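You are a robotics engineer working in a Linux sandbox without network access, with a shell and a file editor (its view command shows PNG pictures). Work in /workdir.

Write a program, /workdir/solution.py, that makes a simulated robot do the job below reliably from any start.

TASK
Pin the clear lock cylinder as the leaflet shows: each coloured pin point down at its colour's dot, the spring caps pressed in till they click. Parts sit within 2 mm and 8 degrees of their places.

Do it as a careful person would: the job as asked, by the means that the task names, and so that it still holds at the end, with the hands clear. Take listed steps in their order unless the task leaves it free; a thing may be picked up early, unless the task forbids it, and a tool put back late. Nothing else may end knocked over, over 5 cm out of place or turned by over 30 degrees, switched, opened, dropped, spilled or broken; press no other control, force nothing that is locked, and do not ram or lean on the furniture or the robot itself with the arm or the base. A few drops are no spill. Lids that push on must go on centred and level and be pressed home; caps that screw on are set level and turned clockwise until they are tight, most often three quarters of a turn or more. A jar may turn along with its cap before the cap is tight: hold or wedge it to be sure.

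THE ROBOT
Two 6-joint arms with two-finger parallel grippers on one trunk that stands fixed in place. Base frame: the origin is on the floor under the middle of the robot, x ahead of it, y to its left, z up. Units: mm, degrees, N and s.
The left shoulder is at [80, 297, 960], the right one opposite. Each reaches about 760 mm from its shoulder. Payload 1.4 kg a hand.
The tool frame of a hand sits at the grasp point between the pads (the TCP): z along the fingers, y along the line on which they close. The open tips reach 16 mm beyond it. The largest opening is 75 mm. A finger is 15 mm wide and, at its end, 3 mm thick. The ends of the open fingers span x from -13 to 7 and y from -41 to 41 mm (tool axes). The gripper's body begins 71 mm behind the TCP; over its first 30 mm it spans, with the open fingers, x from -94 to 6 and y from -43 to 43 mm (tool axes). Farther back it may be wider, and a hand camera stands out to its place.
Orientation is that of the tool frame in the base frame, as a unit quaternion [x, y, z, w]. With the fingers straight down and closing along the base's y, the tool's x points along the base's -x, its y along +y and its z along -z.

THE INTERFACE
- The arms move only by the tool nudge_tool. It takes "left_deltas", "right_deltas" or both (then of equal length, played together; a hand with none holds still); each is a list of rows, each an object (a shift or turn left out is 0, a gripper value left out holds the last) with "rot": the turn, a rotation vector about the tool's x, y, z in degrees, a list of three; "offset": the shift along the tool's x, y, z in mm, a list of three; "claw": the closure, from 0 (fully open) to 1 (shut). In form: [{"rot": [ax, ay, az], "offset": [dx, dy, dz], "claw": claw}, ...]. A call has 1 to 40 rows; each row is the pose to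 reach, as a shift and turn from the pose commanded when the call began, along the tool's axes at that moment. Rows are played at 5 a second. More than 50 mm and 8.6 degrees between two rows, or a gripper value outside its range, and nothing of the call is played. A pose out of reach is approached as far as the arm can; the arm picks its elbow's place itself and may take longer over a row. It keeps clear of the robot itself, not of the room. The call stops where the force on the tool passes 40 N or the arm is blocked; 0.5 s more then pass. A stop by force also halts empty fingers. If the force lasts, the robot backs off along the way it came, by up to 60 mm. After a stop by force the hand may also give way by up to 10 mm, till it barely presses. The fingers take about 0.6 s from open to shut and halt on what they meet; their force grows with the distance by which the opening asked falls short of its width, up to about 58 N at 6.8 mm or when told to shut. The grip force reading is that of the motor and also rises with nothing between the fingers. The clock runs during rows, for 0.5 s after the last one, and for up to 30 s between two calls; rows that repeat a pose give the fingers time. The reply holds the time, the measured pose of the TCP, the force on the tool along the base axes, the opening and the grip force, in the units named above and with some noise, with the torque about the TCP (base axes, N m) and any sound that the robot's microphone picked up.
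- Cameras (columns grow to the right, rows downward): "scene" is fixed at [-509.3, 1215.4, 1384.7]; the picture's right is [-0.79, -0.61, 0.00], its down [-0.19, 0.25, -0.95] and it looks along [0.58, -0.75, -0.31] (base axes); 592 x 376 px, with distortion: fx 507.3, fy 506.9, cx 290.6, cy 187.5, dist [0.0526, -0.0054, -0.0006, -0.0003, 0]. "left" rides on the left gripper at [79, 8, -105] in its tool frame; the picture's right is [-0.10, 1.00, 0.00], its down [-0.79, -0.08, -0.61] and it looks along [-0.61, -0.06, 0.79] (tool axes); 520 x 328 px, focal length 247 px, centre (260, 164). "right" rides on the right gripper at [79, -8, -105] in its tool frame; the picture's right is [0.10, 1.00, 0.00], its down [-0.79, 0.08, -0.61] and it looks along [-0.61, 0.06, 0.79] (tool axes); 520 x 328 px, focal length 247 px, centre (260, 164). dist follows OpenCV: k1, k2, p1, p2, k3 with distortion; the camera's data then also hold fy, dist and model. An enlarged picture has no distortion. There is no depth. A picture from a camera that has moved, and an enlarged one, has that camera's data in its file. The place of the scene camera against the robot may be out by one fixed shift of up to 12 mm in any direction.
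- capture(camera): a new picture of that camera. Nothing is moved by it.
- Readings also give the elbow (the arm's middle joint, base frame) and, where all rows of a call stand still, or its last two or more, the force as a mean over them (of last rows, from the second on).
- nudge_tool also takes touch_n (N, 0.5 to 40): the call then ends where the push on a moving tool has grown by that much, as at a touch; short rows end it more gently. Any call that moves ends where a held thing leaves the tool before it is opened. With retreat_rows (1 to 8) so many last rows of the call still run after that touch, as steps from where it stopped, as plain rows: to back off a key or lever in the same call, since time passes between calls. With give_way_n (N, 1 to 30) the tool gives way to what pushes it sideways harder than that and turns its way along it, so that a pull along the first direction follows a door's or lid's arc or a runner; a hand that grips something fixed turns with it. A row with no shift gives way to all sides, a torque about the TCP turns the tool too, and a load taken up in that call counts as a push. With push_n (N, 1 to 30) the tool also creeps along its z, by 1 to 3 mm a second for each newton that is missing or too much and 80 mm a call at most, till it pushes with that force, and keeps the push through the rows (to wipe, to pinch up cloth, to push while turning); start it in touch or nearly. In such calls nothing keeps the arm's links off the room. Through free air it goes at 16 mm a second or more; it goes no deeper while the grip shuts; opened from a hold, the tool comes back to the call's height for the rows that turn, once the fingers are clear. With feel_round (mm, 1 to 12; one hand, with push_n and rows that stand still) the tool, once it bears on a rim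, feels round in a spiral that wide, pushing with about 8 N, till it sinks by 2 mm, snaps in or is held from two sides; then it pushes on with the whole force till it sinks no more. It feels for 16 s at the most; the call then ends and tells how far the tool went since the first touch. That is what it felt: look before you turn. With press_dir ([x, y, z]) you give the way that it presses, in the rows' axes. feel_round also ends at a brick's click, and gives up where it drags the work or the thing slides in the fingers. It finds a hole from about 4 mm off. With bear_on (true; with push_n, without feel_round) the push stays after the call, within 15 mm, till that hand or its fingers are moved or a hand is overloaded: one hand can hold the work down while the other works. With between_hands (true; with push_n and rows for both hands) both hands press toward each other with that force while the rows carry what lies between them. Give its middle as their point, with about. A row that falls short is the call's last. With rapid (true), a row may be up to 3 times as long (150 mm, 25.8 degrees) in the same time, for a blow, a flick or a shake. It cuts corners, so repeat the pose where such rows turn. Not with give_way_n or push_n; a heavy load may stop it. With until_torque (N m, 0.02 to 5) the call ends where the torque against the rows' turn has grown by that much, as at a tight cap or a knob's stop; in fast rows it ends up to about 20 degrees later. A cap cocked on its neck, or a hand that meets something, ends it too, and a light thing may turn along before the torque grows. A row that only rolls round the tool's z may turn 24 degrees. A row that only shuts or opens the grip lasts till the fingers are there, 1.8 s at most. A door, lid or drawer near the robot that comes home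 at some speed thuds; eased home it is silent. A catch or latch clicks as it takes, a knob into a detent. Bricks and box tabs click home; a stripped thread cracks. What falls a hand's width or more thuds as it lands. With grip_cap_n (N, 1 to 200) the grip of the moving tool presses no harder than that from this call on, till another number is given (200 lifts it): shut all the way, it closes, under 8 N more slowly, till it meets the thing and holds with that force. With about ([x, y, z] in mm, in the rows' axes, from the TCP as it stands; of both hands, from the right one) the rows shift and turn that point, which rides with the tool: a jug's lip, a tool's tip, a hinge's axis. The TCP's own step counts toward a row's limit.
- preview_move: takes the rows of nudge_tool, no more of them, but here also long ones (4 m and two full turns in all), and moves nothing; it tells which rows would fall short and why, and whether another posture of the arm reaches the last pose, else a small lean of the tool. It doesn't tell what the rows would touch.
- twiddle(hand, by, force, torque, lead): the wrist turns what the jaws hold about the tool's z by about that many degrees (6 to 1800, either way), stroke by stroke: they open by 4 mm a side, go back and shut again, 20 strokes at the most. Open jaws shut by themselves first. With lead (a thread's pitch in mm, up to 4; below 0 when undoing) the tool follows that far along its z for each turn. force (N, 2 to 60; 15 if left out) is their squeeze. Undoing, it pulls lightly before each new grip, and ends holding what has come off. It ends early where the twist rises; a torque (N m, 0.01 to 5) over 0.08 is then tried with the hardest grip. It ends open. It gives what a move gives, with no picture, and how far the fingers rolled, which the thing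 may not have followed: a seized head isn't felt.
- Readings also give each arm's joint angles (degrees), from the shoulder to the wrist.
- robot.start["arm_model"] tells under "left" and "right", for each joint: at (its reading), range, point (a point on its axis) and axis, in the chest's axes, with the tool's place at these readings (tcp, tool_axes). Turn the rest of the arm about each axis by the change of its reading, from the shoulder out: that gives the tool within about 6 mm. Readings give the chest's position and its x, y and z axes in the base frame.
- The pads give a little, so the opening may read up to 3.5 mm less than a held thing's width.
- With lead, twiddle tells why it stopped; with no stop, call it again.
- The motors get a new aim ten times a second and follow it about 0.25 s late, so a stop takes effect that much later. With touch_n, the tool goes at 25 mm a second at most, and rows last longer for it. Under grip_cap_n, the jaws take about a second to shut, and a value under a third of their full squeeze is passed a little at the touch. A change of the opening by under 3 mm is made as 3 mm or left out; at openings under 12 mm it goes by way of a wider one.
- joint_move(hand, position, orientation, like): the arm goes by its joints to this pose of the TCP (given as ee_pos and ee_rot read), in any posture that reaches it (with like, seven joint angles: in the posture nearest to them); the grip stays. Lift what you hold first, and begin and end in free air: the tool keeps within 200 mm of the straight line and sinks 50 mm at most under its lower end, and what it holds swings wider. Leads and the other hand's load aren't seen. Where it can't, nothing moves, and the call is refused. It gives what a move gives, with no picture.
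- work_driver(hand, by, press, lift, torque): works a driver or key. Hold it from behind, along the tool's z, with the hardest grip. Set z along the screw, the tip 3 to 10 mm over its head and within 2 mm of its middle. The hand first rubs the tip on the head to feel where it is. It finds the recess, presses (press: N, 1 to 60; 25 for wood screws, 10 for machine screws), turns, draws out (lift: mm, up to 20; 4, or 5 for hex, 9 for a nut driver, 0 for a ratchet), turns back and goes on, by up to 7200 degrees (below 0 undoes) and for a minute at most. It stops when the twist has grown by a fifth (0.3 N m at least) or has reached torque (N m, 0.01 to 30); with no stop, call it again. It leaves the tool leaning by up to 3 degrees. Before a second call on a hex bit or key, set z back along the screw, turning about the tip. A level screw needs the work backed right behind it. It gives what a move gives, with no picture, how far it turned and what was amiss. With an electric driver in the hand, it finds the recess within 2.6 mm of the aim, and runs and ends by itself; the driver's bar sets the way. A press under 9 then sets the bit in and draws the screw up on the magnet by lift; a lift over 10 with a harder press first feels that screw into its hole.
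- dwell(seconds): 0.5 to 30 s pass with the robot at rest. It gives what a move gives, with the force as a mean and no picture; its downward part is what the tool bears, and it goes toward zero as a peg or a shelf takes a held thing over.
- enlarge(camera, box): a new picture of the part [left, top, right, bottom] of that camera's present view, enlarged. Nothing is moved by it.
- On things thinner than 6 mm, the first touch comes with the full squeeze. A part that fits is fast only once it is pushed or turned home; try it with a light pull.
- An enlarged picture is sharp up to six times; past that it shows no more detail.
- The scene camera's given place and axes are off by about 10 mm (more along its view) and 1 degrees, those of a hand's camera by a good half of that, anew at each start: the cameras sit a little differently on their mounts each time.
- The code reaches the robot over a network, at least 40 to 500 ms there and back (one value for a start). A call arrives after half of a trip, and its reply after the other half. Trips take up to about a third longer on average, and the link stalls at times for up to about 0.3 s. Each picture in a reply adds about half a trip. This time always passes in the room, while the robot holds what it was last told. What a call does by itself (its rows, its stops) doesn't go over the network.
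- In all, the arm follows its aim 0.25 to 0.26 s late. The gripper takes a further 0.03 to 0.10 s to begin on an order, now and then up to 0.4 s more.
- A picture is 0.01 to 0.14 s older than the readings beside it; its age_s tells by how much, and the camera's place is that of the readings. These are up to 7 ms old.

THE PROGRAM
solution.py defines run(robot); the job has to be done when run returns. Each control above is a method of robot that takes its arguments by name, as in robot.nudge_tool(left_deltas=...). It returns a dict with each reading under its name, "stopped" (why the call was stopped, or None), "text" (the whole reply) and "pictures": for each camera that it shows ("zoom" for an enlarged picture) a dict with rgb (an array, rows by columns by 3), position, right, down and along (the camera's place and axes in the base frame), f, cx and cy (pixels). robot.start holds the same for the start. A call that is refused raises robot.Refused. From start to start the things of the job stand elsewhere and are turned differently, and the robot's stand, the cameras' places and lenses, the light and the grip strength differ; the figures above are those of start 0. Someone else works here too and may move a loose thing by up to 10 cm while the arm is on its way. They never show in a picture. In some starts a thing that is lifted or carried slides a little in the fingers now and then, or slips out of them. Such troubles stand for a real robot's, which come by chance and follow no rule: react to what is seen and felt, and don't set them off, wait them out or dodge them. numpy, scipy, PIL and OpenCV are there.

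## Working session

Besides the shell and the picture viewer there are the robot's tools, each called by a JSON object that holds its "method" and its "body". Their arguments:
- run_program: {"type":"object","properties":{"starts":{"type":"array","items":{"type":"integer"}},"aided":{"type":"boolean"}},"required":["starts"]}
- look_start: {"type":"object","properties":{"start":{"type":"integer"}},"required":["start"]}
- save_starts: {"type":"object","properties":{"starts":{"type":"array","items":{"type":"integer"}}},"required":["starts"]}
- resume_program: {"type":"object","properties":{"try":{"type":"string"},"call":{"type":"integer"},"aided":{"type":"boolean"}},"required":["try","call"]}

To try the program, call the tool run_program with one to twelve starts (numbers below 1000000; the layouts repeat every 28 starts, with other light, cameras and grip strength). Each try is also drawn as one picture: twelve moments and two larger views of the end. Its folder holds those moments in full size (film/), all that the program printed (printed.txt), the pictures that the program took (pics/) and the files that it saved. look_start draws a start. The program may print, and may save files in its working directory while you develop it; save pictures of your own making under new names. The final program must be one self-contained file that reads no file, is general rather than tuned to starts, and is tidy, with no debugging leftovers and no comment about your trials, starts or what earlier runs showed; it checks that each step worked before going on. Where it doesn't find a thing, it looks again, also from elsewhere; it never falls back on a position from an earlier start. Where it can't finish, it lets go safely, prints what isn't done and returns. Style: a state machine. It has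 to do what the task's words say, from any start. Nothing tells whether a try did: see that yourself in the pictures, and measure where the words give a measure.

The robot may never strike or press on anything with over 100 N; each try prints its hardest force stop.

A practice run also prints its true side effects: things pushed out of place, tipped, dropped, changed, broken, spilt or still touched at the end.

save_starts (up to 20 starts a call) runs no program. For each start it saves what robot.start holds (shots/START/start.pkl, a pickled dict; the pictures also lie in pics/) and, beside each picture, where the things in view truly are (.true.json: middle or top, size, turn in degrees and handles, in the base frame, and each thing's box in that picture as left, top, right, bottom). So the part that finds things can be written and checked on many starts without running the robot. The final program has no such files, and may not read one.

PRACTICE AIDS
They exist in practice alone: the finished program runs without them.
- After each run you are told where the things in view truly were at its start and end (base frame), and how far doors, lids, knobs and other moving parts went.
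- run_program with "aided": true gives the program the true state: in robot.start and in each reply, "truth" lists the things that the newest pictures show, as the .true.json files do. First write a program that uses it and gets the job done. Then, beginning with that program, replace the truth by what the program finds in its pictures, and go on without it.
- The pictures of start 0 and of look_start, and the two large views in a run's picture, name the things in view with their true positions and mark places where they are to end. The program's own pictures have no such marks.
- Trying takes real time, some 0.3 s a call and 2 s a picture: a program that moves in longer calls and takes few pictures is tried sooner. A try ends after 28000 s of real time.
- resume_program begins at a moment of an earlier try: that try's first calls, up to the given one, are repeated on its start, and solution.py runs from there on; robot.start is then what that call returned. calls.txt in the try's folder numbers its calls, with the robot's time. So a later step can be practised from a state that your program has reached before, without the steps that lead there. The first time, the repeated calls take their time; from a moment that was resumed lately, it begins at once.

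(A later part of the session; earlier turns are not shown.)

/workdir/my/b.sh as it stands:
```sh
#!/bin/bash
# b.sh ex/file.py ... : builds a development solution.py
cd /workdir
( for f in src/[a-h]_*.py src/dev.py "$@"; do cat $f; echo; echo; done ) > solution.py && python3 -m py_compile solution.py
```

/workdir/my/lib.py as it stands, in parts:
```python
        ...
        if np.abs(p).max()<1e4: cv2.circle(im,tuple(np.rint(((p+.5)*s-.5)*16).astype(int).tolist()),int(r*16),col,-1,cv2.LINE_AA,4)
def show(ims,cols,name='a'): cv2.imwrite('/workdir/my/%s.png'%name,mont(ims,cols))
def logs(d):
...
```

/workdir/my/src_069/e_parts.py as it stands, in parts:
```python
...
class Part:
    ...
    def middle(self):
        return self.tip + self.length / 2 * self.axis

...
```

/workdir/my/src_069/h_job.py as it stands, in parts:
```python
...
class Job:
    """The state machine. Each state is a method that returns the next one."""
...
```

View /workdir/runs/069_start3048/film.png

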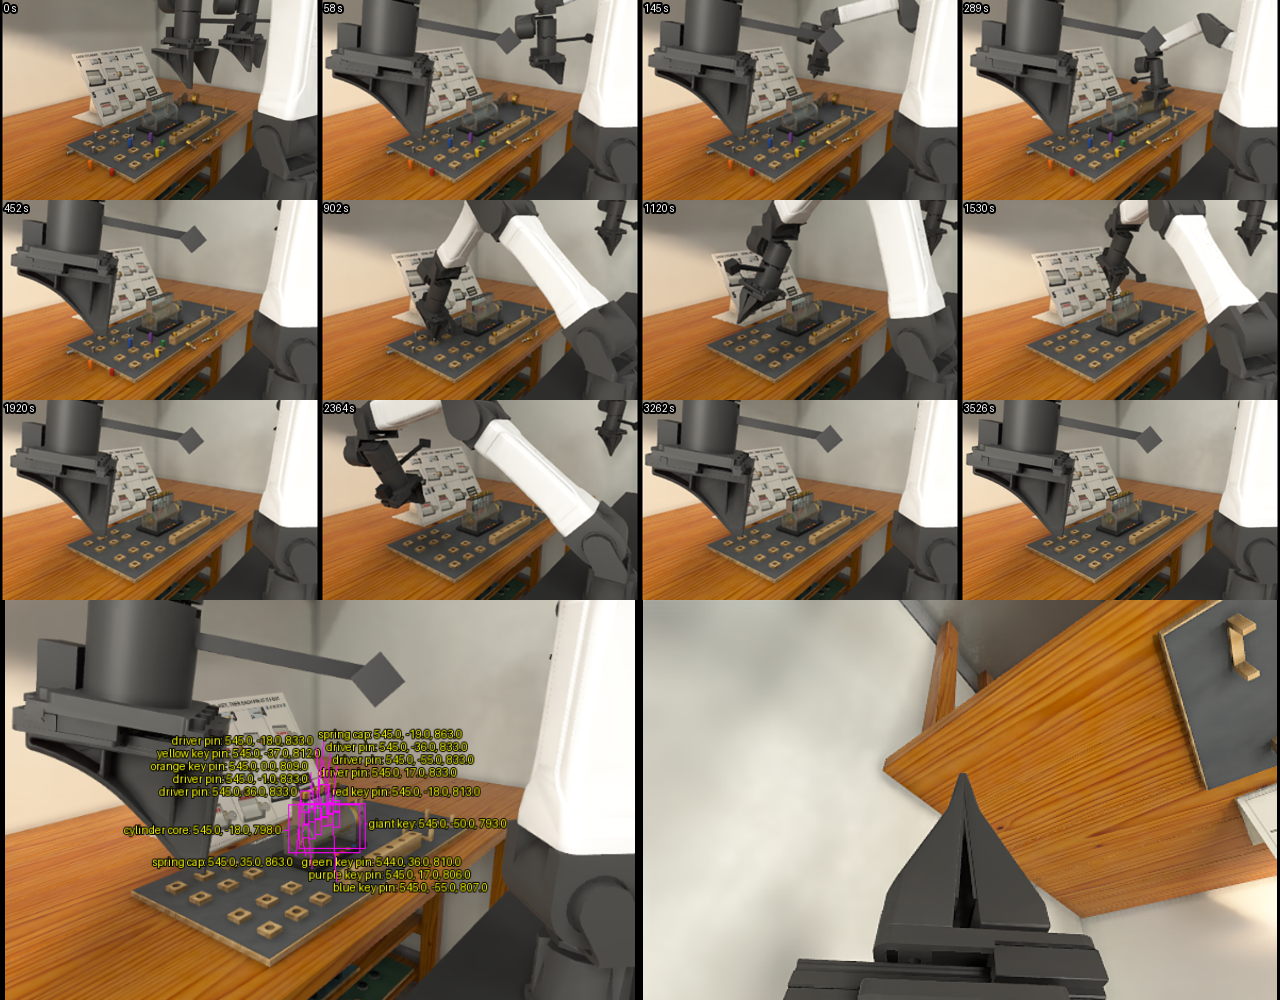

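View /workdir/runs/069_start3056/film.png

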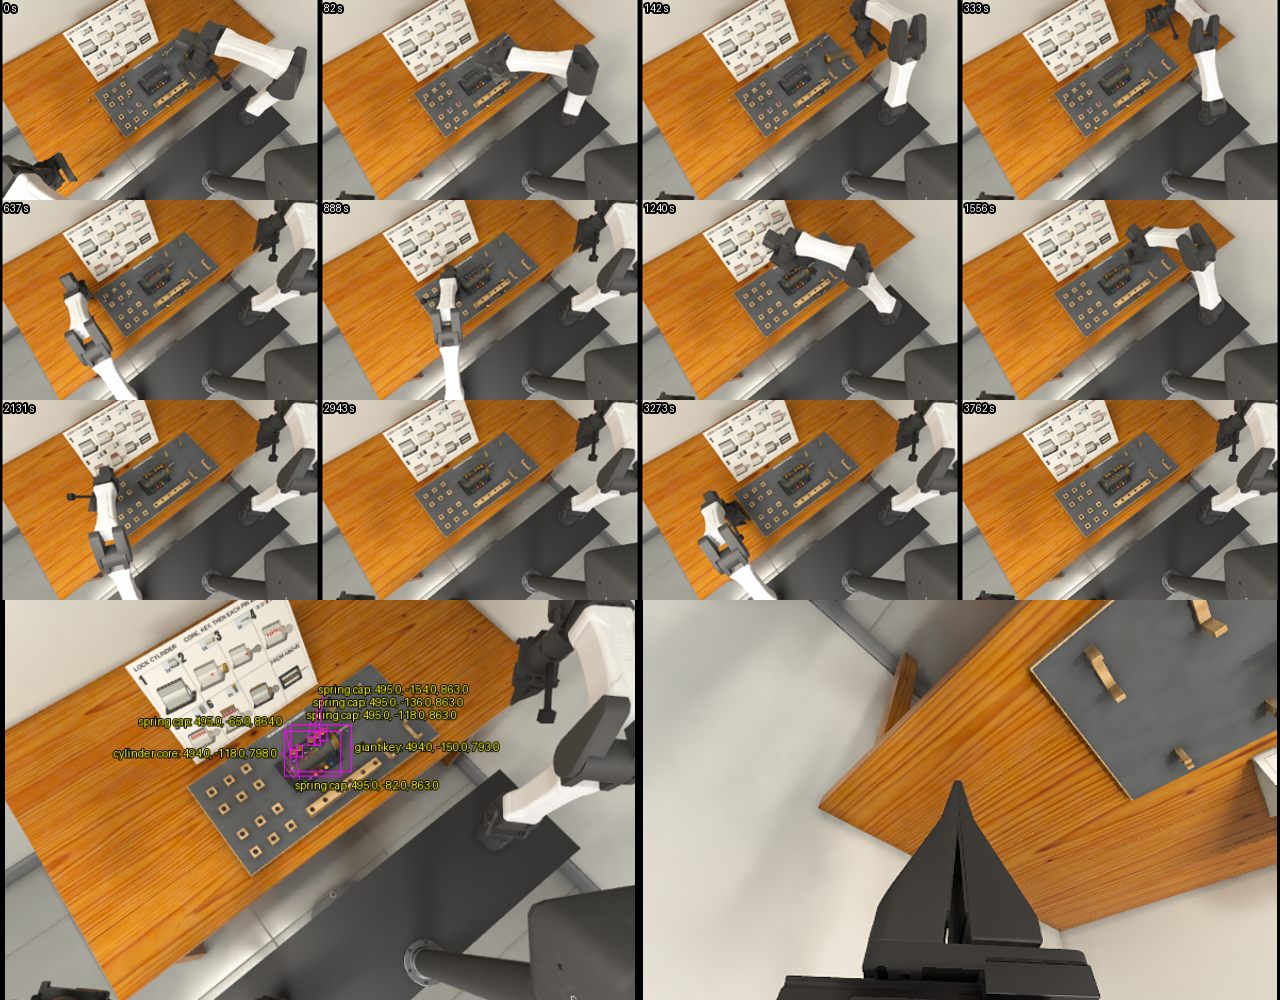

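```bash
cd /workdir; python3 - <<'E'
import cv2,glob,numpy as np
for run,box in(('069_start3048',(270,200,480,330)),('069_start3056',(240,130,450,260))):
    ims=[]
    for f in sorted(glob.glob(f'runs/{run}/film/*.png'))[:9]:
        im=cv2.imread(f);print(im.shape) if not ims else 0
        s=im.shape[1]/592;x0,y0,x1,y1=[int(b*s) for b in box]
        c=cv2.resize(im[y0:y1,x0:x1],(630,390),interpolation=cv2.INTER_CUBIC);cv2.putText(c,f.split('/')[-1],(4,18),0,.6,(0,255,255),2);ims.append(c)
    cv2.imwrite('my/%s.png'%('a' if '48' in run else 'b'),np.vstack([np.hstack(ims[i:i+3]) for i in range(0,9,3)]))
E
cat runs/069_start3048/pics/$(ls runs/069_start3048/pics | grep zoom.json | head -1); ls runs/069_start3048/pics | head; cat src/a_base.py | sed -n 1,209p | grep -n "BOARD\|RACK\|BENCH\|MAT_Z\|CAP_" 
```

```text
(400, 640, 3)
(400, 640, 3)
{"position": [267.1, -17.5, 1035.3], "right": [-0.7694, 0.5668, -0.2947], "down": [0.2921, 0.7224, 0.6267], "along": [0.5681, 0.3961, -0.7214], "f": 539.5, "cx": 260.0, "cy": 118.1, "age_s": 0.04}000_left.json
000_left.png
000_right.json
000_right.png
000_scene.json
000_scene.png
008_left.json
008_left.png
010_left.json
010_left.png
19:MAT_Z = 11
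20:BOARD = (-160, 140, -300, 340)
21:BENCH_FRONT, BENCH_HEIGHT = -210, 740
24:RACK = [(-122, 118 - 42 * k) for k in range(6)]
25:RACK_Z = 38
40:RACK_BLOCK = block(-122, 13, 12, 117, RACK_Z)
122:    return MAT_Z * ((flat > BOARD[::2]) & (flat < BOARD[1::2])).all(-1)
```

View /workdir/my/a.png

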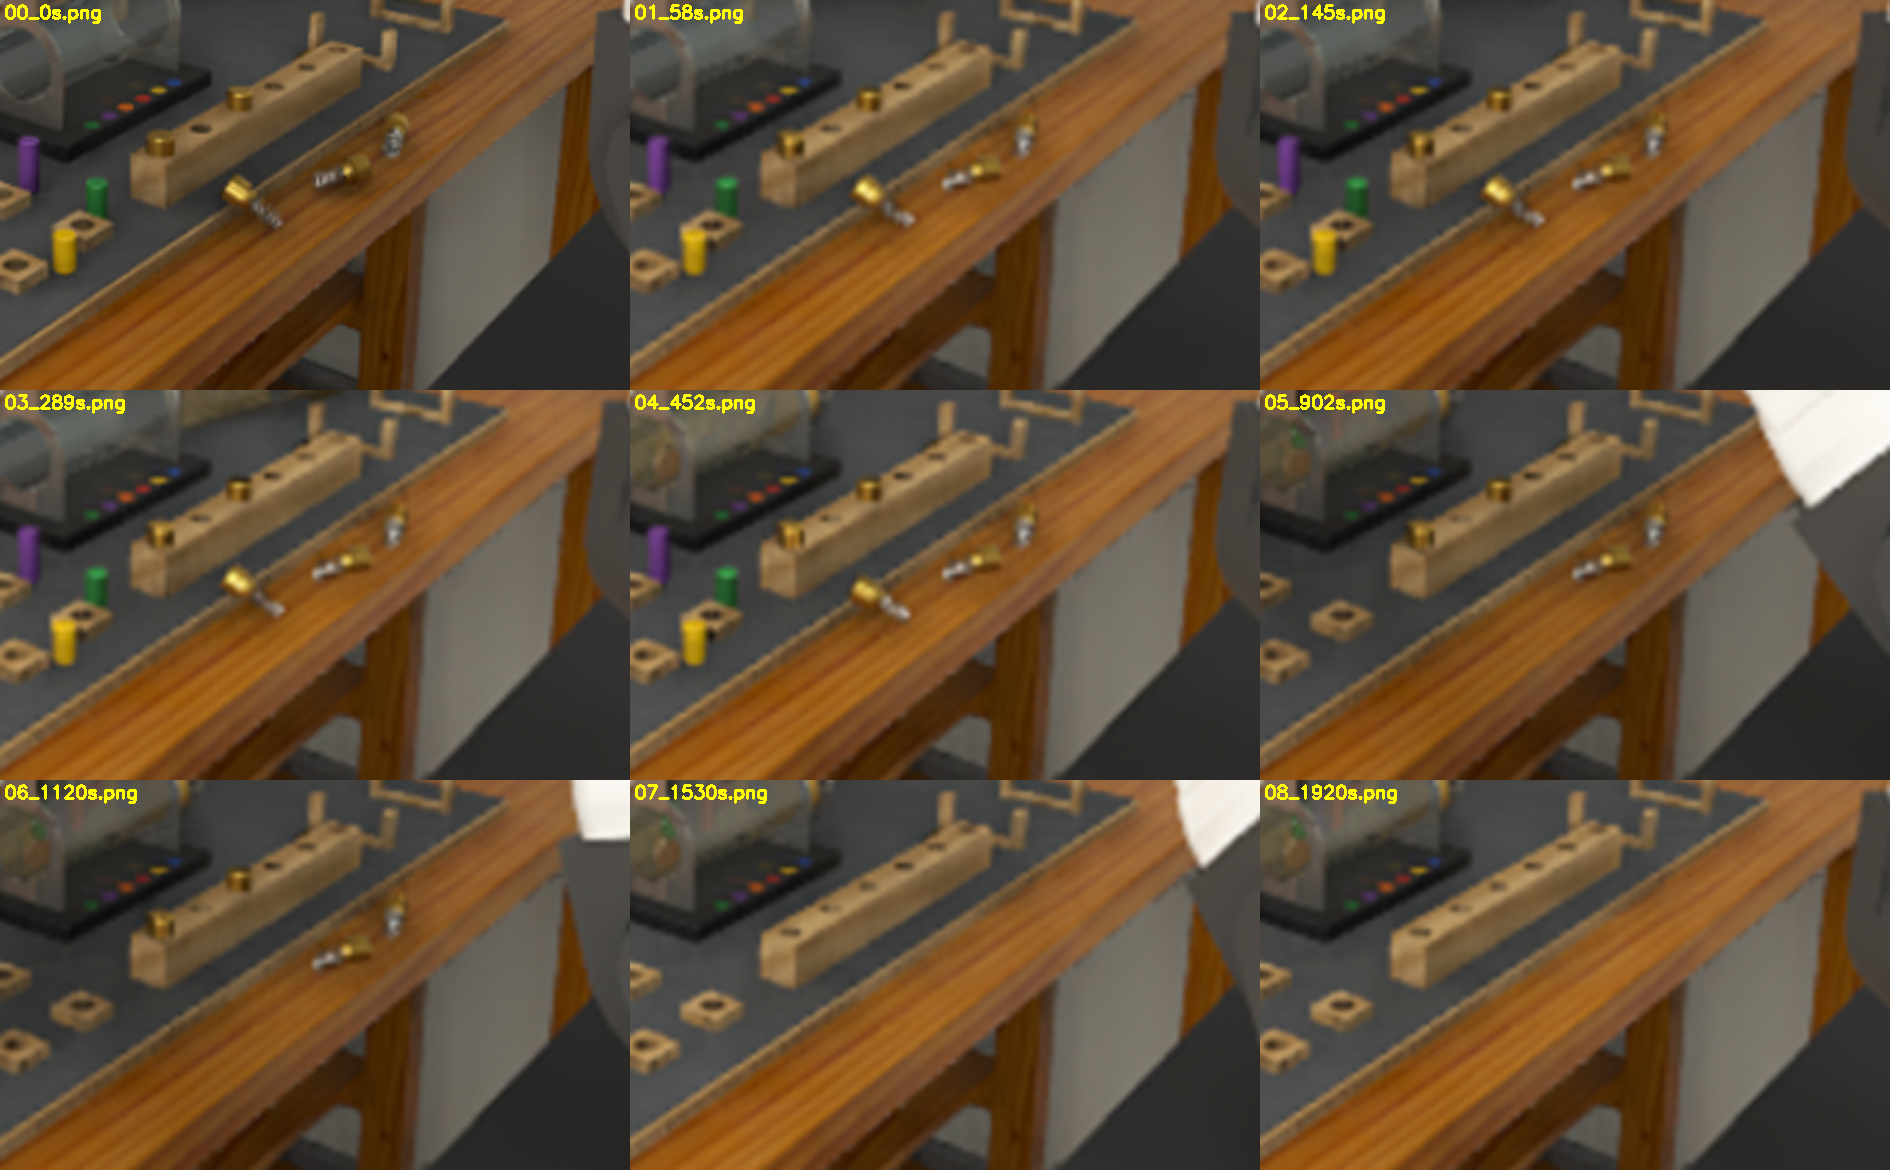

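View /workdir/my/b.png

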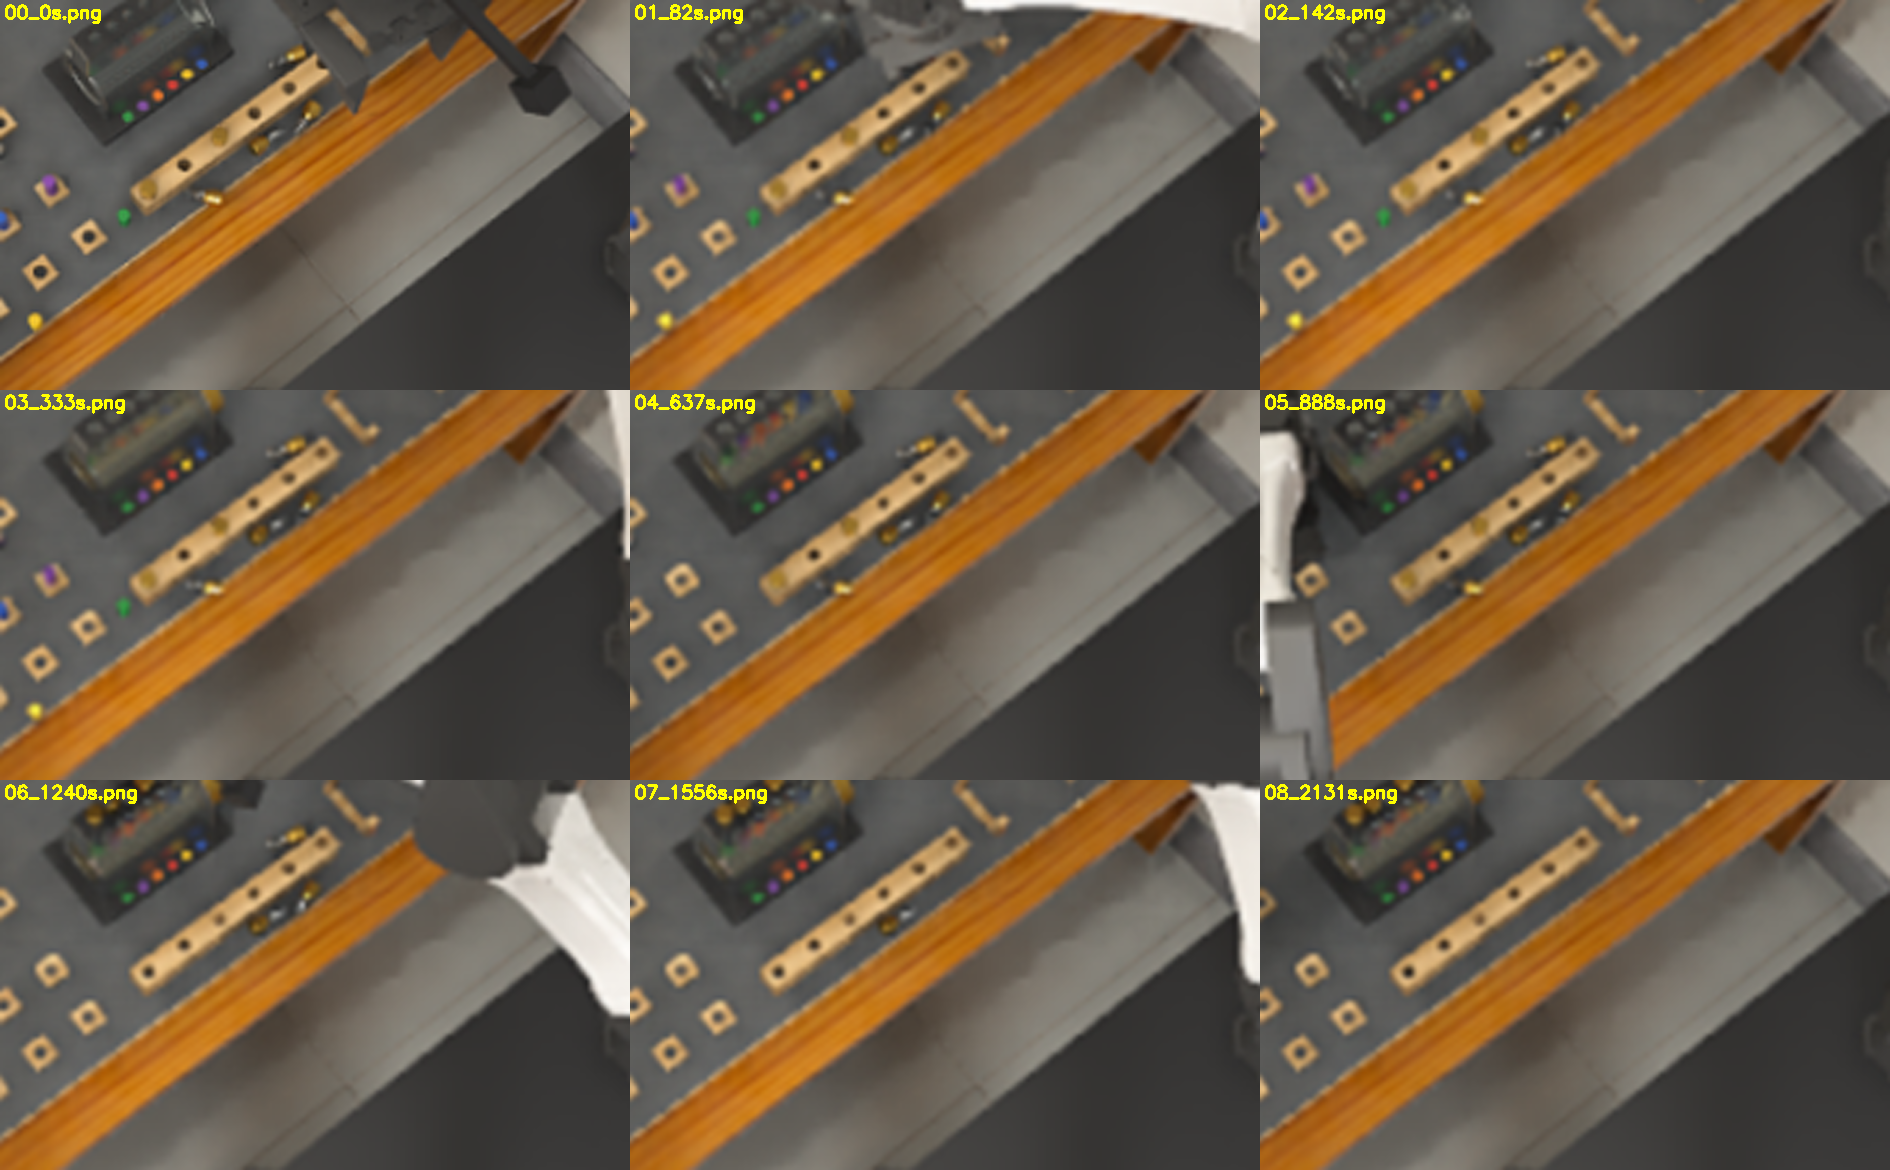

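```bash
cd /workdir; export OMP_NUM_THREADS=1 OPENBLAS_NUM_THREADS=1; for d in runs/*; do s=${d##*start}; if [ -f $d/out.txt ] && [ $((s%28)) = 24 -o $((s%28)) = 4 ]; then echo "== $d L$((s%28))"; grep -m1 LOOSE $d/out.txt | grep -o "cap([^)]*)" | tr '\n' ' '; echo; grep "PLAN cap\|Setback" $d/out.txt | cut -c1-150; fi; done 2>/dev/null | tail -90; grep -n "Setback" runs/069_start3056/printed.txt | head -3; sed -n 30,67p src/g_plan.py
```

```text
== runs/010_start4 L4

== runs/025_start4 L4

== runs/027_start24 L24

== runs/032_start4 L4
cap(-122.0,34.0,30.6 h-108 t0) cap(-122.0,118.1,30.8 h-96 t0) cap(-91.6,-74.8,18.0 h-106 t84) cap(-145.2,-6.6,18.3 h88 t85) cap(-151.8,-47.8,18.2 h-72 t84) cap(115.3,358.6,8.5 h-106 t69) 
Setback: the driver is not where it was seen
Setback: the driver is not where it was seen
Setback: the driver is not where it was seen
Setback: the driver is not where it was seen
#554 PLAN cap(115.3,358.6,8.5 h-106 t69) left chamber 0 cost 10.56 6.4 4.16 w 16 26 z [ 1.    0.   -0.09] [-10.  58.  69.  34. -16.  89.]
Setback: the cap is not where it was seen
#650 PLAN cap(-151.9,76.8,17.9 h-142 t84) left chamber 0 cost 3.75 1.4 2.35 w 16 26 z [ 0.87  0.   -0.5 ] [-70.  53.  88.  27.  30.  68.]
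#682 PLAN cap(-122.0,34.0,30.6 h-108 t0) right chamber 3 cost 6.04 5.2 0.83 w 16 26 z [ 0.26  0.   -0.97] [ 31.  27. 113.  23.  -1.  -3.]
#709 PLAN cap(-122.0,118.1,30.8 h-96 t0) right chamber 1 cost 5.88 5.2 0.66 w 16 26 z [ 0.26  0.   -0.97] [41. 36. 98. 29. -1. -3.]
#737 PLAN cap(-151.8,-47.8,18.2 h-72 t84) right mat None cost 18.71 6 4.23 w 10.2 20.2 z [ 1.  0. -0.] [ 16.  19. 137.  13.  -6.  84.]
#754 PLAN cap(-26.8,-141.6,18.0 h-21 t84) right chamber 5 cost 6.2 4.2 2.0 w 16 26 z [ 0.98  0.   -0.17] [-2. 58. 66. 58.  0. 16.]
#786 PLAN cap(-91.6,-74.8,18.0 h-106 t84) right mat None cost 25.87 7 6.97 w 37 47 z [ 0. -1. -0.] [ 15.  35. 109.  29. -11.  26.]
#799 PLAN cap(-24.4,-141.9,18.0 h-27 t84) right chamber 4 cost 6.26 4.2 2.04 w 16 26 z [ 0.98  0.   -0.17] [-2. 58. 67. 58.  1. 21.]
Setback: the cap lies otherwise than was thought
== runs/034_start4 L4
cap(-122.0,118.1,30.9 h-100 t0) cap(-121.9,34.0,30.7 h-147 t0) cap(-91.5,-74.8,18.0 h-106 t84) cap(-145.1,-6.6,18.3 h88 t85) cap(-151.9,76.8,18.0 h-142 t84) cap(-151.9,-47.8,18.2 h-72 t85) 
#856 PLAN cap(-151.9,76.8,18.0 h-142 t84) left hole 0 cost 3.75 1.4 2.35 w 16 26 z [ 0.87  0.   -0.5 ] [-70.  53.  88.  27.  30.  68.]
#906 PLAN cap(-122.0,118.1,30.9 h-100 t0) right hole 1 cost 5.84 5.2 0.62 w 16 26 z [ 0.26  0.   -0.97] [41. 36. 98. 29. -1. -3.]
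#944 PLAN cap(-121.9,34.0,30.7 h-147 t0) right hole 3 cost 5.98 5.2 0.78 w 16 26 z [ 0.26  0.   -0.97] [ 31.  27. 113.  23.  -1.  -3.]
#981 PLAN cap(-151.9,-47.8,18.2 h-72 t85) right mat None cost 18.54 6 4.2 w 10.2 20.2 z [ 1.  0. -0.] [ 17.  19. 137.  13.  -6.  84.]
#1004 PLAN cap(-28.4,-134.8,18.0 h3 t84) right hole 5 cost 6.15 4.2 1.94 w 16 26 z [ 0.98  0.   -0.17] [ 3. 59. 64. 59. -1. -5.]
Setback: the cap lies otherwise than was thought
#1015 PLAN cap(-29.1,-140.8,17.9 h-3 t84) right hole 5 cost 15.78 4.2 11.57 w 16 26 z [ 0.98  0.   -0.17] [ 1. 59. 65. 59. -1.  0.]
#1058 PLAN cap(-91.5,-74.8,18.0 h-106 t84) right mat None cost 25.84 7 6.98 w 37 47 z [ 0. -1. -0.] [ 15.  35. 108.  30. -11.  26.]
#1082 PLAN cap(-37.3,-165.8,18.0 h-32 t84) right hole 4 cost 6.27 4.2 2.06 w 16 26 z [ 0.98  0.   -0.17] [-6. 55. 73. 55.  1. 22.]
Setback: the cap lies otherwise than was thought
#1090 PLAN cap(-45.0,-175.1,18.6 h-41 t84) right hole 4 cost 14.06 5.6 8.45 w 16 26 z [ 0.91  0.   -0.42] [-14.  63.  63.  66.  17.  18.]
#1140 PLAN cap(-145.1,-6.6,18.3 h88 t85) right mat None cost 29.94 7 10.47 w 37 47 z [ 0.  1. -0.] [ 29.  18. 142. -10. -12.  25.]
#1167 PLAN cap(-24.1,-144.6,18.0 h2 t84) right hole 2 cost 6.2 4.2 1.94 w 16 26 z [ 0.98  0.   -0.17] [ 2. 60. 62. 60. -1. -5.]
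== runs/035_start52 L24
cap(-122.0,34.2,30.7 h-38 t0) cap(-122.0,118.0,30.8 h-87 t0) cap(-186.6,-48.0,7.4 h-68 t84) cap(-92.7,-89.7,18.0 h-94 t84) cap(-185.2,21.5,7.0 h-118 t84) cap(-172.1,96.3,13.4 h17 t62) 
#113 PLAN cap(-172.1,96.3,13.4 h17 t62) left hole 7 cost 6.5 4.4 2.05 w 16 26 z [ 0.91  0.   -0.42] [-30.  43.  95.  35.  -4. -47.]
#525 PLAN cap(-186.6,-48.0,7.4 h-68 t84) right hole 5 cost 9.11 4.4 4.66 w 16 26 z [ 1.    0.   -0.09] [ 24.  36. 111.  34.   1.  93.]
#557 PLAN cap(-185.2,21.5,7.0 h-118 t84) left hole 4 cost 7.76 4.4 3.29 w 16 26 z [ 1.    0.   -0.09] [-53.  56.  72.  52.  -2.  63.]
#589 PLAN cap(-122.0,34.2,30.7 h-38 t0) right hole 3 cost 6.87 5.0 1.61 w 16 26 z [ 0.5   0.   -0.87] [ 36.  36. 103.  12.   4.  -2.]
#624 PLAN cap(-122.0,118.0,30.8 h-87 t0) left hole 0 cost 6.5 5.0 1.49 w 16 26 z [ 0.5   0.   -0.87] [-32.  30. 112.   8.   1.  -4.]
#656 PLAN cap(-122.0,76.0,30.5 h0 t0) left hole 1 cost 6.88 5.0 1.73 w 16 26 z [ 0.5   0.   -0.87] [-36.  34. 106.  10.  -3.   1.]
#689 PLAN cap(-92.7,-89.7,18.0 h-94 t84) right hole 2 cost 19.32 5.0 14.31 w 16 22 z [ 0.98  0.   -0.17] [ 11.  50.  83.  56.   8. 107.]
== runs/037_start116 L4
cap(-121.9,118.0,30.8 h-111 t0) cap(-121.9,34.0,30.6 h175 t0) cap(-145.2,-6.8,18.0 h88 t85) cap(-91.5,-74.8,18.0 h-106 t84) cap(-151.8,-47.9,18.0 h-72 t84) cap(-151.6,76.8,18.1 h-142 t85) 
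Setback: the driver is not where it was seen
#451 PLAN cap(-151.6,76.8,18.1 h-142 t85) left hole 0 cost 5.9 2.4 3.43 w 16 26 z [ 1.    0.   -0.09] [-61.  42. 101.  16.   4.  80.]
#491 PLAN cap(-121.9,118.0,30.8 h-111 t0) right hole 1 cost 6.01 5.2 0.8 w 16 26 z [ 0.26  0.   -0.97] [41. 36. 99. 29. -1. -3.]
#520 PLAN cap(-121.9,34.0,30.6 h175 t0) right hole 3 cost 6.07 5.2 0.86 w 16 26 z [ 0.26  0.   -0.97] [ 31.  27. 113.  23.  -1.  -3.]
#551 PLAN cap(-151.8,-47.9,18.0 h-72 t84) right mat None cost 18.7 6 4.32 w 10.2 20.2 z [ 1.  0. -0.] [ 16.  19. 137.  13.  -6.  84.]
#570 PLAN cap(-94.2,-182.8,18.0 h1 t84) right hole 5 cost 6.17 4.2 1.96 w 16 26 z [ 0.98  0.   -0.17] [ -3.  45.  91.  46.  -1. -10.]
Setback: the cap lies otherwise than was thought
#574 PLAN cap(-96.4,-186.4,17.6 h0 t84) right hole 5 cost 14.56 5.6 8.95 w 16 26 z [ 0.91  0.   -0.42] [-4. 60. 68. 70. -2. -8.]
#603 PLAN cap(-91.5,-74.8,18.0 h-106 t84) right mat None cost 25.04 7 6.31 w 37 47 z [ 0. -1. -0.] [ 15.  35. 108.  30. -11.  26.]
#618 PLAN cap(-40.1,-240.0,18.0 h-54 t84) right hole 4 cost 6.41 4.2 2.19 w 16 26 z [ 0.98  0.   -0.17] [-18.  54.  74.  54.   1.  32.]
Setback: the cap lies otherwise than was thought
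#623 PLAN cap(-50.0,-245.2,18.0 h-63 t83) right hole 4 cost 14.09 5.4 8.68 w 16 26 z [ 0.87  0.   -0.5 ] [-27.  65.  61.  68.  20.  25.]
#659 PLAN cap(-145.2,-6.8,18.0 h88 t85) right mat None cost 31.54 7 12.24 w 37 47 z [ 0.  1. -0.] [ 30.  18. 142. -10. -12.  25.]
#672 PLAN cap(-34.4,-237.8,18.0 h-6 t84) right hole 2 cost 6.21 4.2 1.96 w 16 26 z [ 0.98  0.   -0.17] [-11.  60.  63.  60.  -1.  -9.]
== runs/041_start164 L24
cap(-121.9,118.0,30.6 h-153 t0) cap(-122.0,34.1,30.7 h-11 t0) cap(-186.8,-48.0,7.5 h-68 t83) cap(-92.9,-89.6,18.1 h-94 t84) cap(-185.4,21.7,7.1 h-118 t84) cap(-172.0,96.6,13.4 h17 t60) 
#107 PLAN cap(-172.0,96.6,13.4 h17 t60) right hole 9 cost 3.34 2.6 0.71 w 16 26 z [ 0.94  0.   -0.34] [ 47.  65.  51.  61. -10.  34.]
Setback: the driver is not where it was seen
#518 PLAN cap(-186.8,-48.0,7.5 h-68 t83) right hole 5 cost 6.1 2.4 3.65 w 16 26 z [ 1.    0.   -0.09] [ 24.  37. 111.  34.   0.  93.]
#550 PLAN cap(-185.4,21.7,7.1 h-118 t84) left hole 4 cost 5.5 2.4 3.03 w 16 26 z [ 1.    0.   -0.09] [-53.  56.  72.  52.  -2.  62.]
#583 PLAN cap(-121.9,118.0,30.6 h-153 t0) left hole 0 cost 3.8 3.0 0.79 w 16 26 z [ 0.5   0.   -0.87] [-32.  31. 112.   7.   0.  -4.]
#615 PLAN cap(-122.0,34.1,30.7 h-11 t0) right hole 3 cost 4.02 3.0 0.78 w 16 26 z [ 0.5   0.   -0.87] [ 36.  36. 103.  12.   3.  -2.]
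#649 PLAN cap(-122.0,-8.0,30.5 h0 t0) right hole 2 cost 4.09 3.6 0.48 w 16 26 z [ 0.57  0.   -0.82] [ 33.  30. 117.  -1.  -1.   3.]
#682 PLAN cap(-92.9,-89.6,18.1 h-94 t84) right hole 1 cost 19.36 6.0 13.33 w 16 22 z [ 0.97  0.   -0.26] [  9.  50.  85.  53.  13. 105.]
1:Setback: the fingers missed the cap
2:Setback: the cap slipped out of the fingers
3:Setback: the cap lies otherwise than was thought
    for slant, tilt in itertools.product((27.6, -27.6, 152.4, -152.4), range(-180, 180, 5)):
        axes, width = ALONG_BORE.T @ attitude(0, tilt, slant), 2 * BOW_R + beyond
        middle = BOW - beyond / 2 * np.sign(axes[2, 1]) * axes[:, 1]
        for on_pads, cost, deeper in (((0, 0, 9.5), 8, 0), ((3.6, 0, 15), 10, 3)):
            tool = pinch(axes, middle, on_pads)
            balls = carried(tool @ pose(at=deeper * EZ), hand_balls(width + 10))
            if (norm(balls[:, :3] - np.clip(balls[:, :3], *KEY_BLADE)) - balls[:, 3]).min() > 1.5:
                yield Grip(tool, width, cost, deeper)


def small_grips(kind):
    """Across the upper end, from end to end, and for a cap also by its spring."""
    top, width = PROFILES[kind][-1][0], 2 * PROFILES[kind][-2][1]
    ways = [(tilt, 0, top - down, 0, width, (5 - min(down, 5))**2 / 5 + abs(tilt - 25) / 25)
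            for tilt in range(-110, 151, 5) for down in (1, 3, 5, 8)[:4 - (kind == 'cap')]]
    ways += [(0, lean, top / 2, aside, top, 3 + abs(aside)) for lean in (-90, 90) for aside in (0, -4, 4)]
    if kind == 'cap':
        ways += [(side * tilt, 0, z, 0, 10.2, 2) for side in (-1, 1) for tilt in (70, 90, 110) for z in (7, 12)]
    for (tilt, lean, z, aside, across, cost), shallow in itertools.product(ways, (0, 2, 4)):
        yield Grip(pinch(attitude(0, tilt, lean), z * EZ, (1, aside, 9 + shallow)), across, cost + shallow)
    if kind != 'cap':
        # A leaning hand reaches farthest, but its upper finger needs a deep hold.
        for tilt, side, lean, down in itertools.product(range(30, 61, 5), (-1, 1), (20, 30, 35, 40), (4, 6)):
            yield Grip(pinch(attitude(0, tilt, side * lean), (top - down) * EZ, (1, 0, 9)), width + 4,
                       lean / 2 + 2 * (6 - down))


@functools.cache
def grips(kind):
    """The ways to hold a part, as tool poses in its frame."""
    return list(core_grips() if kind == 'core' else key_grips() if kind == 'key' else small_grips(kind))


@functools.cache
def settled_grips(kind):
    """The same ways, as they are once the pads have turned the part square."""
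    return [grip._replace(frame=inv(squared(Part(kind, inv(grip.frame))).frame)) for grip in grips(kind)]
```

```bash
cd /workdir; sed -n 1,300p src/f_find.py; sed -n 398,424p src/f_find.py
```

```text
# ---------------------------------------------------------------- finding the parts

TINTS = dict(red=(1, .38, .35), yellow=(1, .87, .3), green=(.48, 1, .57), orange=(1, .63, .33),
             blue=(.35, .54, 1), purple=(.79, .48, 1), driver=(1, .93, .86), cap=(1, .78, .35))
CRISP = 10000
SIGHTS = dict(core=((120, 100), (10, 80)), key=((170, 90), (40, 90)))     # close-ups: where, how wide


def complex_of(pixels):
    return np.ascontiguousarray(pixels, np.float32).view(np.complex64)[..., 0]


def pixels_of(numbers):
    return np.ascontiguousarray(numbers, np.complex64)[..., None].view(np.float32)


def grain(view):
    """How the edges run in a picture, as doubled angles; near CRISP in size where one stands out."""
    image = np.sqrt(view.smooth())
    field = ((cv2.Sobel(image, -1, 1, 0) + 1j * cv2.Sobel(image, -1, 0, 1))**2).sum(2)
    field = pixels_of(field / (np.abs(field) + 4 + .2 * cv2.blur(np.abs(field), (9, 9))))
    return (CRISP * (cv2.blur(field, (45, 45)) - cv2.GaussianBlur(field, (0, 0), .8))).astype(np.int16)


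@functools.cache
def stencil(kind):
    """A turned part's outline: points and steps (along it, to its side, toward the eye), and
    for each the end that must face the eye for it to show."""
    profile, rows = PROFILES[kind], []
    if kind == 'cap':
        rows += [(z, side, 2, 0, 2, 0, 0) for z in range(1, 20, 2) for side in (-3, 0, 3)]
        rows += [(31.5, side, 7, 5, 0, 0, 0) for side in (-3.5, 0, 3.5)]
        profile = profile[2:]
    for (z, radius), (end, other) in zip(profile, profile[1:]):
        count = min(int((end - z) / 3), 12)
        rows += [(z + s * (end - z), side * (radius + s * (other - radius)), 0,
                  (end - z) / count, side * (other - radius) / count, 0, 0)
                 for s in (np.arange(count) + .5) / max(count, 1) for side in (-1, 1)]
    rims = dict(driver=[(.8, 5.5, -1), (19.2, 5.5, 1)], cap=[(20, 5.5, -9), (36.2, 7.8, 1)],
                core=[(1, 24, -1), (128, 28, 0), (146, 28, 1)])
    for z, radius, end in rims.get(kind, [(1.5, 4, -1), (profile[-1][0] - .4, 5.8, 1)]):
        count = 12 if radius < 10 else 24
        for a in (np.arange(count) + .5) * 2 * np.pi / count:
            out = radius * np.array([np.cos(a), np.sin(a)])
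            rows.append((z, *out, 0, *(out[::-1] * (-1, 1) * 2 * np.pi / count), end * (a > np.pi)))
    rows = np.array(rows, np.float32)
    rows[:, 0] -= profile[-1][0] / 2
    return rows[:, :3].T, rows[:, 3:6].T, rows[:, 6]


def out_of_sight(points, eye):
    return screened(points, eye, [RACK_BLOCK])


def in_sight(view, points, margin=8, hidden=out_of_sight):
    seen = view.shows(view.project(points), margin)
    seen[seen] = ~hidden(points[seen], view.eye)
    return seen


def likeness(views, grains, kind, middles, axes):
    """For each pose of a part, how well its outline matches the views that show it (about 0 to 1)."""
    if len(middles) > 2000:
        return np.concatenate([likeness(views, grains, kind, middles[k:k + 2000], axes[k:k + 2000])
                               for k in range(0, len(middles), 2000)])
    points, steps, ends = stencil(kind)
    total, count = np.zeros(len(middles)), np.full(len(middles), .7)
    for view, field in zip(views, grains):
        seen = in_sight(view, middles)
        middle, axis = middles[seen], axes[seen]
        side = unit(np.cross(axis, view.eye - middle))
        centre = complex_of(view.project(middle))[:, None]
        spans = np.stack([axis, side, np.cross(side, axis)], 1)
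        depths = ((spans @ view.camera[:3, 2]) * view.scale(middle)[:, None] / view.f).astype(np.float32)
        spans = (complex_of(view.project(middle[:, None] + spans)) - centre) * (1 + depths)
        at = spans @ points / (1 + depths @ points)
        along = spans @ steps - at * (depths @ steps)
        facing = np.sign(((view.eye - middle) * axis).sum(1))[:, None]
        along *= (ends == 0) | (ends == facing)
        length = np.abs(along) + 1e-6
        found = complex_of(sample(field, pixels_of(centre + at))) / CRISP
        total[seen] += ((found * along.conj()**2).real / length).sum(1) / length.sum(1)
        count[seen] += 1
    return total / count * (1.2 if kind == 'cap' else 1)


def key_likeness(views, grains, rows, frames):
    """The same for a stack of the key's poses, by these points and tangents of its outline."""
    points, tangents = (rows[:, k] @ np.swapaxes(frames[..., :3, :3], -1, -2) for k in (0, 1))
    points += frames[..., None, :3, 3]
    total, count = 0, len(rows)
    for view, field in zip(views, grains):
        at = view.project(points)
        along, seen = complex_of(unit(view.project(points + tangents) - at)), view.shows(at)
        total = total + ((complex_of(sample(field, at)) * along.conj()**2).real * seen).sum(-1)
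        count = count + seen.sum(-1)
    return total / count / CRISP


def terrain(points):
    """The height of what a small part would rest on under each point."""
    height = ground(points).astype(float)
    for local, boxes in ((points, [*HOLDER_BLOCKS, RACK_BLOCK]), (Lock.from_kit(points), [PLINTH])):
        for box in boxes:
            height[((local[..., :2] > box[:2]) & (local[..., :2] < box[3:5])).all(-1)] = box[5]
    return height


def resting(kind, spots, yaws, slopes):
    """Middles and axes of a part that lies at the spots, sloping more or less over any step."""
    part = Part(kind, pose())
    along, radii = part.balls()[:, 2] - part.length / 2, part.balls()[:, 3]
    flat = np.stack([np.cos(yaws), np.sin(yaws), 0 * yaws], -1)
    under = terrain(spots[:, None] + 1.2 * along[:, None] * flat[:, None])
    rise = (under[:, -1] - under[:, 0]) * slopes + radii[-1] - radii[0]
    axes = unit(flat + rise[:, None] / (along[-1] - along[0] + 5) * EZ)
    return np.c_[spots[:, :2], (under + radii - along * axes[:, 2:]).max(1)], axes


def sunk(kind, middles, axes):
    """How far each pose would have the part stuck in the bench or a fixture, or an end afloat."""
    part, upright = Part(kind, pose()), np.abs(axes[:, 2]) > .98
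    balls = np.tile(part.balls()[[[0, 1], [3, 4]]], (len(middles), 1, 1, 1))
    balls[..., :3] = middles[:, None, None] + (balls[..., 2:3] - part.length / 2) * axes[:, None, None]
    room = np.sort(clearance(balls, far=8))
    afloat = np.where(upright, room[:, 0], room[:, 1] - 6 * np.abs(axes[:, 2]))
    in_holder = upright & (norm(middles[:, None, :2] - HOLDERS).min(1) < 2)
    return (np.maximum(-room[:, 0] - 1.2, 0) + np.maximum(afloat - 1.5, 0) / 2) * ~in_holder


def peaks(points, scores, apart, count):
    """Indices of the best points that keep a distance from each other."""
    order, found = np.argsort(-scores)[:20000], []
    while len(order) and len(found) < count:
        found.append(order[0])
        order = order[norm(points[order] - points[order[0]]) > apart]
    return np.array(found, int)


def climb(score, middles, axes, shift, tilt, rng, draws):
    """Improves each pose by ever finer random steps; returns the poses and their scores."""
    rows = np.arange(len(middles))
    for width in .65**np.arange(6):
        steps = width * rng.normal(size=(2, len(rows), draws, 3))
        steps[:, :, 0] = 0
        moved, tilted = middles[:, None] + shift * steps[0], unit(axes[:, None] + tilt * steps[1])
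        scores = score(moved.reshape(-1, 3), tilted.reshape(-1, 3)).reshape(-1, draws)
        best = scores.argmax(1)
        middles, axes = moved[rows, best], tilted[rows, best]
    return middles, axes, scores.max(1)


def busy_spots(views, grains, spots):
    """Those of the spots round which the views show edges that run in several directions."""
    total, count = np.zeros(len(spots)), np.full(len(spots), .3)
    for view, field in zip(views, grains):
        field = field / np.float32(CRISP)
        mixed = cv2.blur(norm(field), (35, 35)) - norm(cv2.blur(field, (35, 35)))
        seen = in_sight(view, spots)
        total[seen] += sample(mixed, view.project(spots[seen]))
        count[seen] += 1
    return spots[total / count > .045]


def white_of(view):
    """The colour that the grey mat has in a view."""
    pixels = view.project(np.mgrid[-150:130:12, -290:330:12, MAT_Z:MAT_Z + 1].reshape(3, -1).T)
    mat = sample(view.rgb, pixels)[view.shows(pixels)] + 1.
    mat = mat / mat.max(1, keepdims=True)
    mat = mat[mat.min(1) > .75]
    return np.median(mat, 0) if len(mat) > 5 else np.ones(3)


def tints(views, clouds, hidden=out_of_sight):
    """The colour of each cloud of points, brightness aside; glare counts for little."""
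    total = np.full((len(clouds), 3), 1e-6)
    for view in views:
        rgb = sample(view.rgb, view.project(clouds)) + 1.
        weight = np.interp(rgb.max(2), (15, 60, 240, 254), (.03, 1, 1, .03))
        weight *= in_sight(view, clouds.reshape(-1, 3), 2, hidden).reshape(weight.shape)
        rgb /= white_of(view)
        total += (rgb * (weight / rgb.max(2))[..., None]).sum(1)
    return total / total.max(1, keepdims=True)


def discord(views, kind, middles, axes, hidden=out_of_sight):
    """How far the colour that the views show at each pose is from the kind's own."""
    cloud = np.random.default_rng(0).uniform(-2.5, 2.5, (20, 3))
    below_top = np.linspace(6, 13 if kind in PIN_LENGTH else 7, len(cloud))[:, None]
    seen = 1 - tints(views, middles[:, None] + (PROFILES[kind][-1][0] / 2 - below_top) * axes.reshape(-1, 1, 3)
                     + cloud, hidden)
    wanted = 1 - np.array(TINTS[kind])
    depth = np.clip(seen @ wanted / (wanted @ wanted), *((0, 2.5) if kind == 'driver' else (.5, 1.4)))
    return norm(seen - depth[:, None] * wanted)


class Search:
    """Looks for loose parts in a set of views."""

    def __init__(self, views):
        self.views, self.rng = views, np.random.default_rng(0)
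        self.fine = [grain(view) for view in views]
        self.coarse = self.blurred(1.8)

    def blurred(self, width):
        return [cv2.GaussianBlur(field, (0, 0), width) for field in self.fine]

    def score(self, kind, middles, axes):
        unlikely = 0
        if kind != 'core':
            perched = (terrain(middles) > MAT_Z) & (axes[:, 2] < .98)
            unlikely = .05 * sunk(kind, middles, axes) + .07 * perched
        return likeness(self.views, self.fine, kind, middles, axes) - unlikely

    def lying(self, kind, spots, turns, count):
        """The most promising ways for a part to lie at the spots."""
        grains = self.blurred(5) if kind == 'core' else self.coarse
        tried = []
        for some in np.array_split(spots, 1 + len(spots) * turns // 20000):
            yaws = (np.arange(turns) + self.rng.random((len(some), 1))) * 2 * np.pi / turns
            poses = resting(kind, np.repeat(some, turns, 0), yaws.ravel(), self.rng.uniform(.3, 1.6, yaws.size))
            scores = likeness(self.views, grains, kind, *poses)
            tried.append([values[np.argsort(-scores)[:4000]] for values in (*poses, scores)])
        middles, axes, scores = map(np.concatenate, zip(*tried))
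        best = peaks(middles + 6 * axes, scores, 6, count)
        return middles[best], axes[best]

    def refine(self, kind, middles, axes, shift, tilt):
        """The best few of many rough poses, made exact, as (score, part)."""
        score = functools.partial(self.score, kind)
        for draws, kept in ((30, 20), (150, 12)):
            middles, axes, scores = climb(score, middles, axes, shift, tilt, self.rng, draws)
            if kind != 'core':
                scores -= 1.2 * np.maximum(discord(self.views, kind, middles, axes) - .06, 0)
            best = peaks(middles + 6 * axes, scores, 4, kept)
            middles, axes, scores = middles[best], axes[best], scores[best]
        return [(value, Part.at(kind, middle, axis)) for value, middle, axis in zip(scores, middles, axes)]

    def small(self, kinds, spots):
        """Candidates for pins and caps at the spots, as (score, part)."""
        spots, found, lying = busy_spots(self.views, self.fine, spots), [], {}
        for kind in kinds if len(spots) else []:
            length = PROFILES[kind][-1][0]
            shape = kind if kind == 'cap' else 'driver' if length < 24 else 'orange'
            if shape not in lying:
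                lying[shape] = self.lying(shape, spots, *((18, 250) if kind == 'cap' else (9, 60)))
            middles, axes = lying[shape]
            if kind in PIN_LENGTH:
                middles, axes = np.tile(middles, (2, 1)), np.vstack([axes, -axes])
            found += self.refine(kind, middles, axes, 2, np.array([.15, .15, .25]))
            middles = np.c_[spots[:, :2], ground(spots) + length / 2]
            axes = np.tile(-EZ if kind == 'cap' else EZ, (len(spots), 1))
            best = peaks(middles, likeness(self.views, self.coarse, kind, middles, axes), 8, 30)
            found += self.refine(kind, middles[best], axes[best], np.array([1, 1, 0]), 0)
            middles = np.array([(x, y, MAT_Z + length / 2) for x, y in HOLDERS])
            found += self.refine(kind, middles, np.tile(EZ, (len(middles), 1)), 0, 0)
        return [self.vetted(score, part) for score, part in found if score > .19]

    def vetted(self, score, part):
        """A candidate fitted edge by edge; the share of its edges that are found counts toward its score."""
        views = [view for view in self.views if in_sight(view, part.middle[None])[0]]
        part, share = refit(part, views, 1)
        return score / 2 + .3 * share * len(views) / (len(views) + .4) + .03 * (part.axis[2] > .98), part

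    def stowed(self):
        """Candidates for the key in its stand, the core in its cradle and caps in their rack."""
        parts = [Part(kind, pose(ALONG_BORE, at)) for kind, at in STOWED.items()]
        parts += [Part('cap', pose(at=(x, y, RACK_Z - CAP_SHANK))) for x, y in RACK]
        fits = [part.fit(self.views, np.diag([.5, .5, .5, 1, 1, 1])**2) for part in parts]
        return [(share - .25, part) for part, share in fits]

    def shifted_key(self):
        """Candidates for the key farther along its stand, where it tips onto its shoulder or its bow."""
        middle = pose(at=KEY_LENGTH / 2 * EZ)
        keys = [Part('key', pose(ALONG_BORE, STOWED['key']) @ middle
                     @ twist([0, .15 * abs(along), -along, -.18 * along, 0, 0]) @ inv(middle))
                for along in range(-30, 46, 5)]
        for spread in ([.5, 2, 3, 2, .5, 2], [.5, 1, 1, 1, .5, 1]):
            keys, shares = zip(*[key.fit(self.views, np.diag(spread)**2) for key in keys])
        return [(share - .28, key) for key, share in zip(keys, shares)]

    def best_keys(self, rows, grains, frames, moves):
        """Each pose of the key after the move that matches best, and the scores."""
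        found = []
        for some in np.array_split(frames, 1 + len(frames) * len(moves) // 3000):
            tried = some[:, None] @ np.array(moves)
            scores = key_likeness(self.views, grains, rows, tried)
            found.append((tried[np.arange(len(some)), scores.argmax(1)], scores.max(1)))
        return map(np.concatenate, zip(*found))

    def climbed_keys(self, rows, frames, spread):
        for width in .7**np.arange(7):
            moves = [pose(), *map(twist, self.rng.normal(size=(150, 6)) * spread * width)]
            frames, scores = self.best_keys(rows, self.coarse if width > .4 else self.fine, frames, moves)
        return frames, scores

    def vetted_keys(self, frames, scores):
        """The best of these poses that, fitted edge by edge, have the key rest on something."""
        found = []
        for k in np.argsort(-scores)[:6]:
    """The close-ups that a part is measured in, as (point, span)."""
    return [(part.tip + z * part.axis, span)
            for z, span in SIGHTS.get(part.kind, [(part.length / 2, part.length + 20)])]


def refit(part, views, shift, hidden=screened):
    """Fits a part that may be off by shift mm, keeping it on what it stands or lies on."""
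    def fit(guess, *doubt):
        return guess.fit(views, np.diag(doubt)**2, hidden=hidden)

    if not part.small:
        return fit(part, shift, shift / 2, shift, .5, 1, 2)
    if abs(part.axis[2]) > .98:
        return fit(part, shift, shift, .2, .3, .3, .1)
    leaning = fit(part, shift, .7, shift, 3, 3 * shift, .1)
    if abs(part.axis[2]) > .45 or np.ptp(terrain(apply(part.frame, part.balls()[:, :3]))):
        return leaning
    middles, axes = resting(part.kind, part.middle[None], np.radians([heading(part.axis)]), 1)
    flat = fit(Part.at(part.kind, middles[0], axes[0]), shift, .2, shift, .7, 3 * shift, .1)
    return flat if flat[1] > leaning[1] - .08 else leaning


def best_fit(part, fit, guesses, good):
    """What fit(guess, shift) makes of a part's pose or, where that is clearly better, of other guesses."""
    def merit(result):
        found, share = result
        return share - min(.002 * (angle(found.axis, part.axis) + norm(found.middle - part.middle)), .05)
```

```bash
cd /workdir; cat > ex/two.py <<'E'
_ch=Job.choose
def _choose(self):
    between=sum(p.kind=='cap' and -160<p.middle[0]<-135 for p in self.loose)
    self.__dict__.setdefault('long',between>=2)
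    if not self.long: return self.finish
    try: return _ch(self)
    except Trouble as t:
        if 'no cap' in str(t): return self.finish
        raise
Job.choose=_choose
@dev
def run(robot):
    j=Job(robot);j.run(j.wake)
E
my/b.sh ex/two.py
```

```text
(no output)
```

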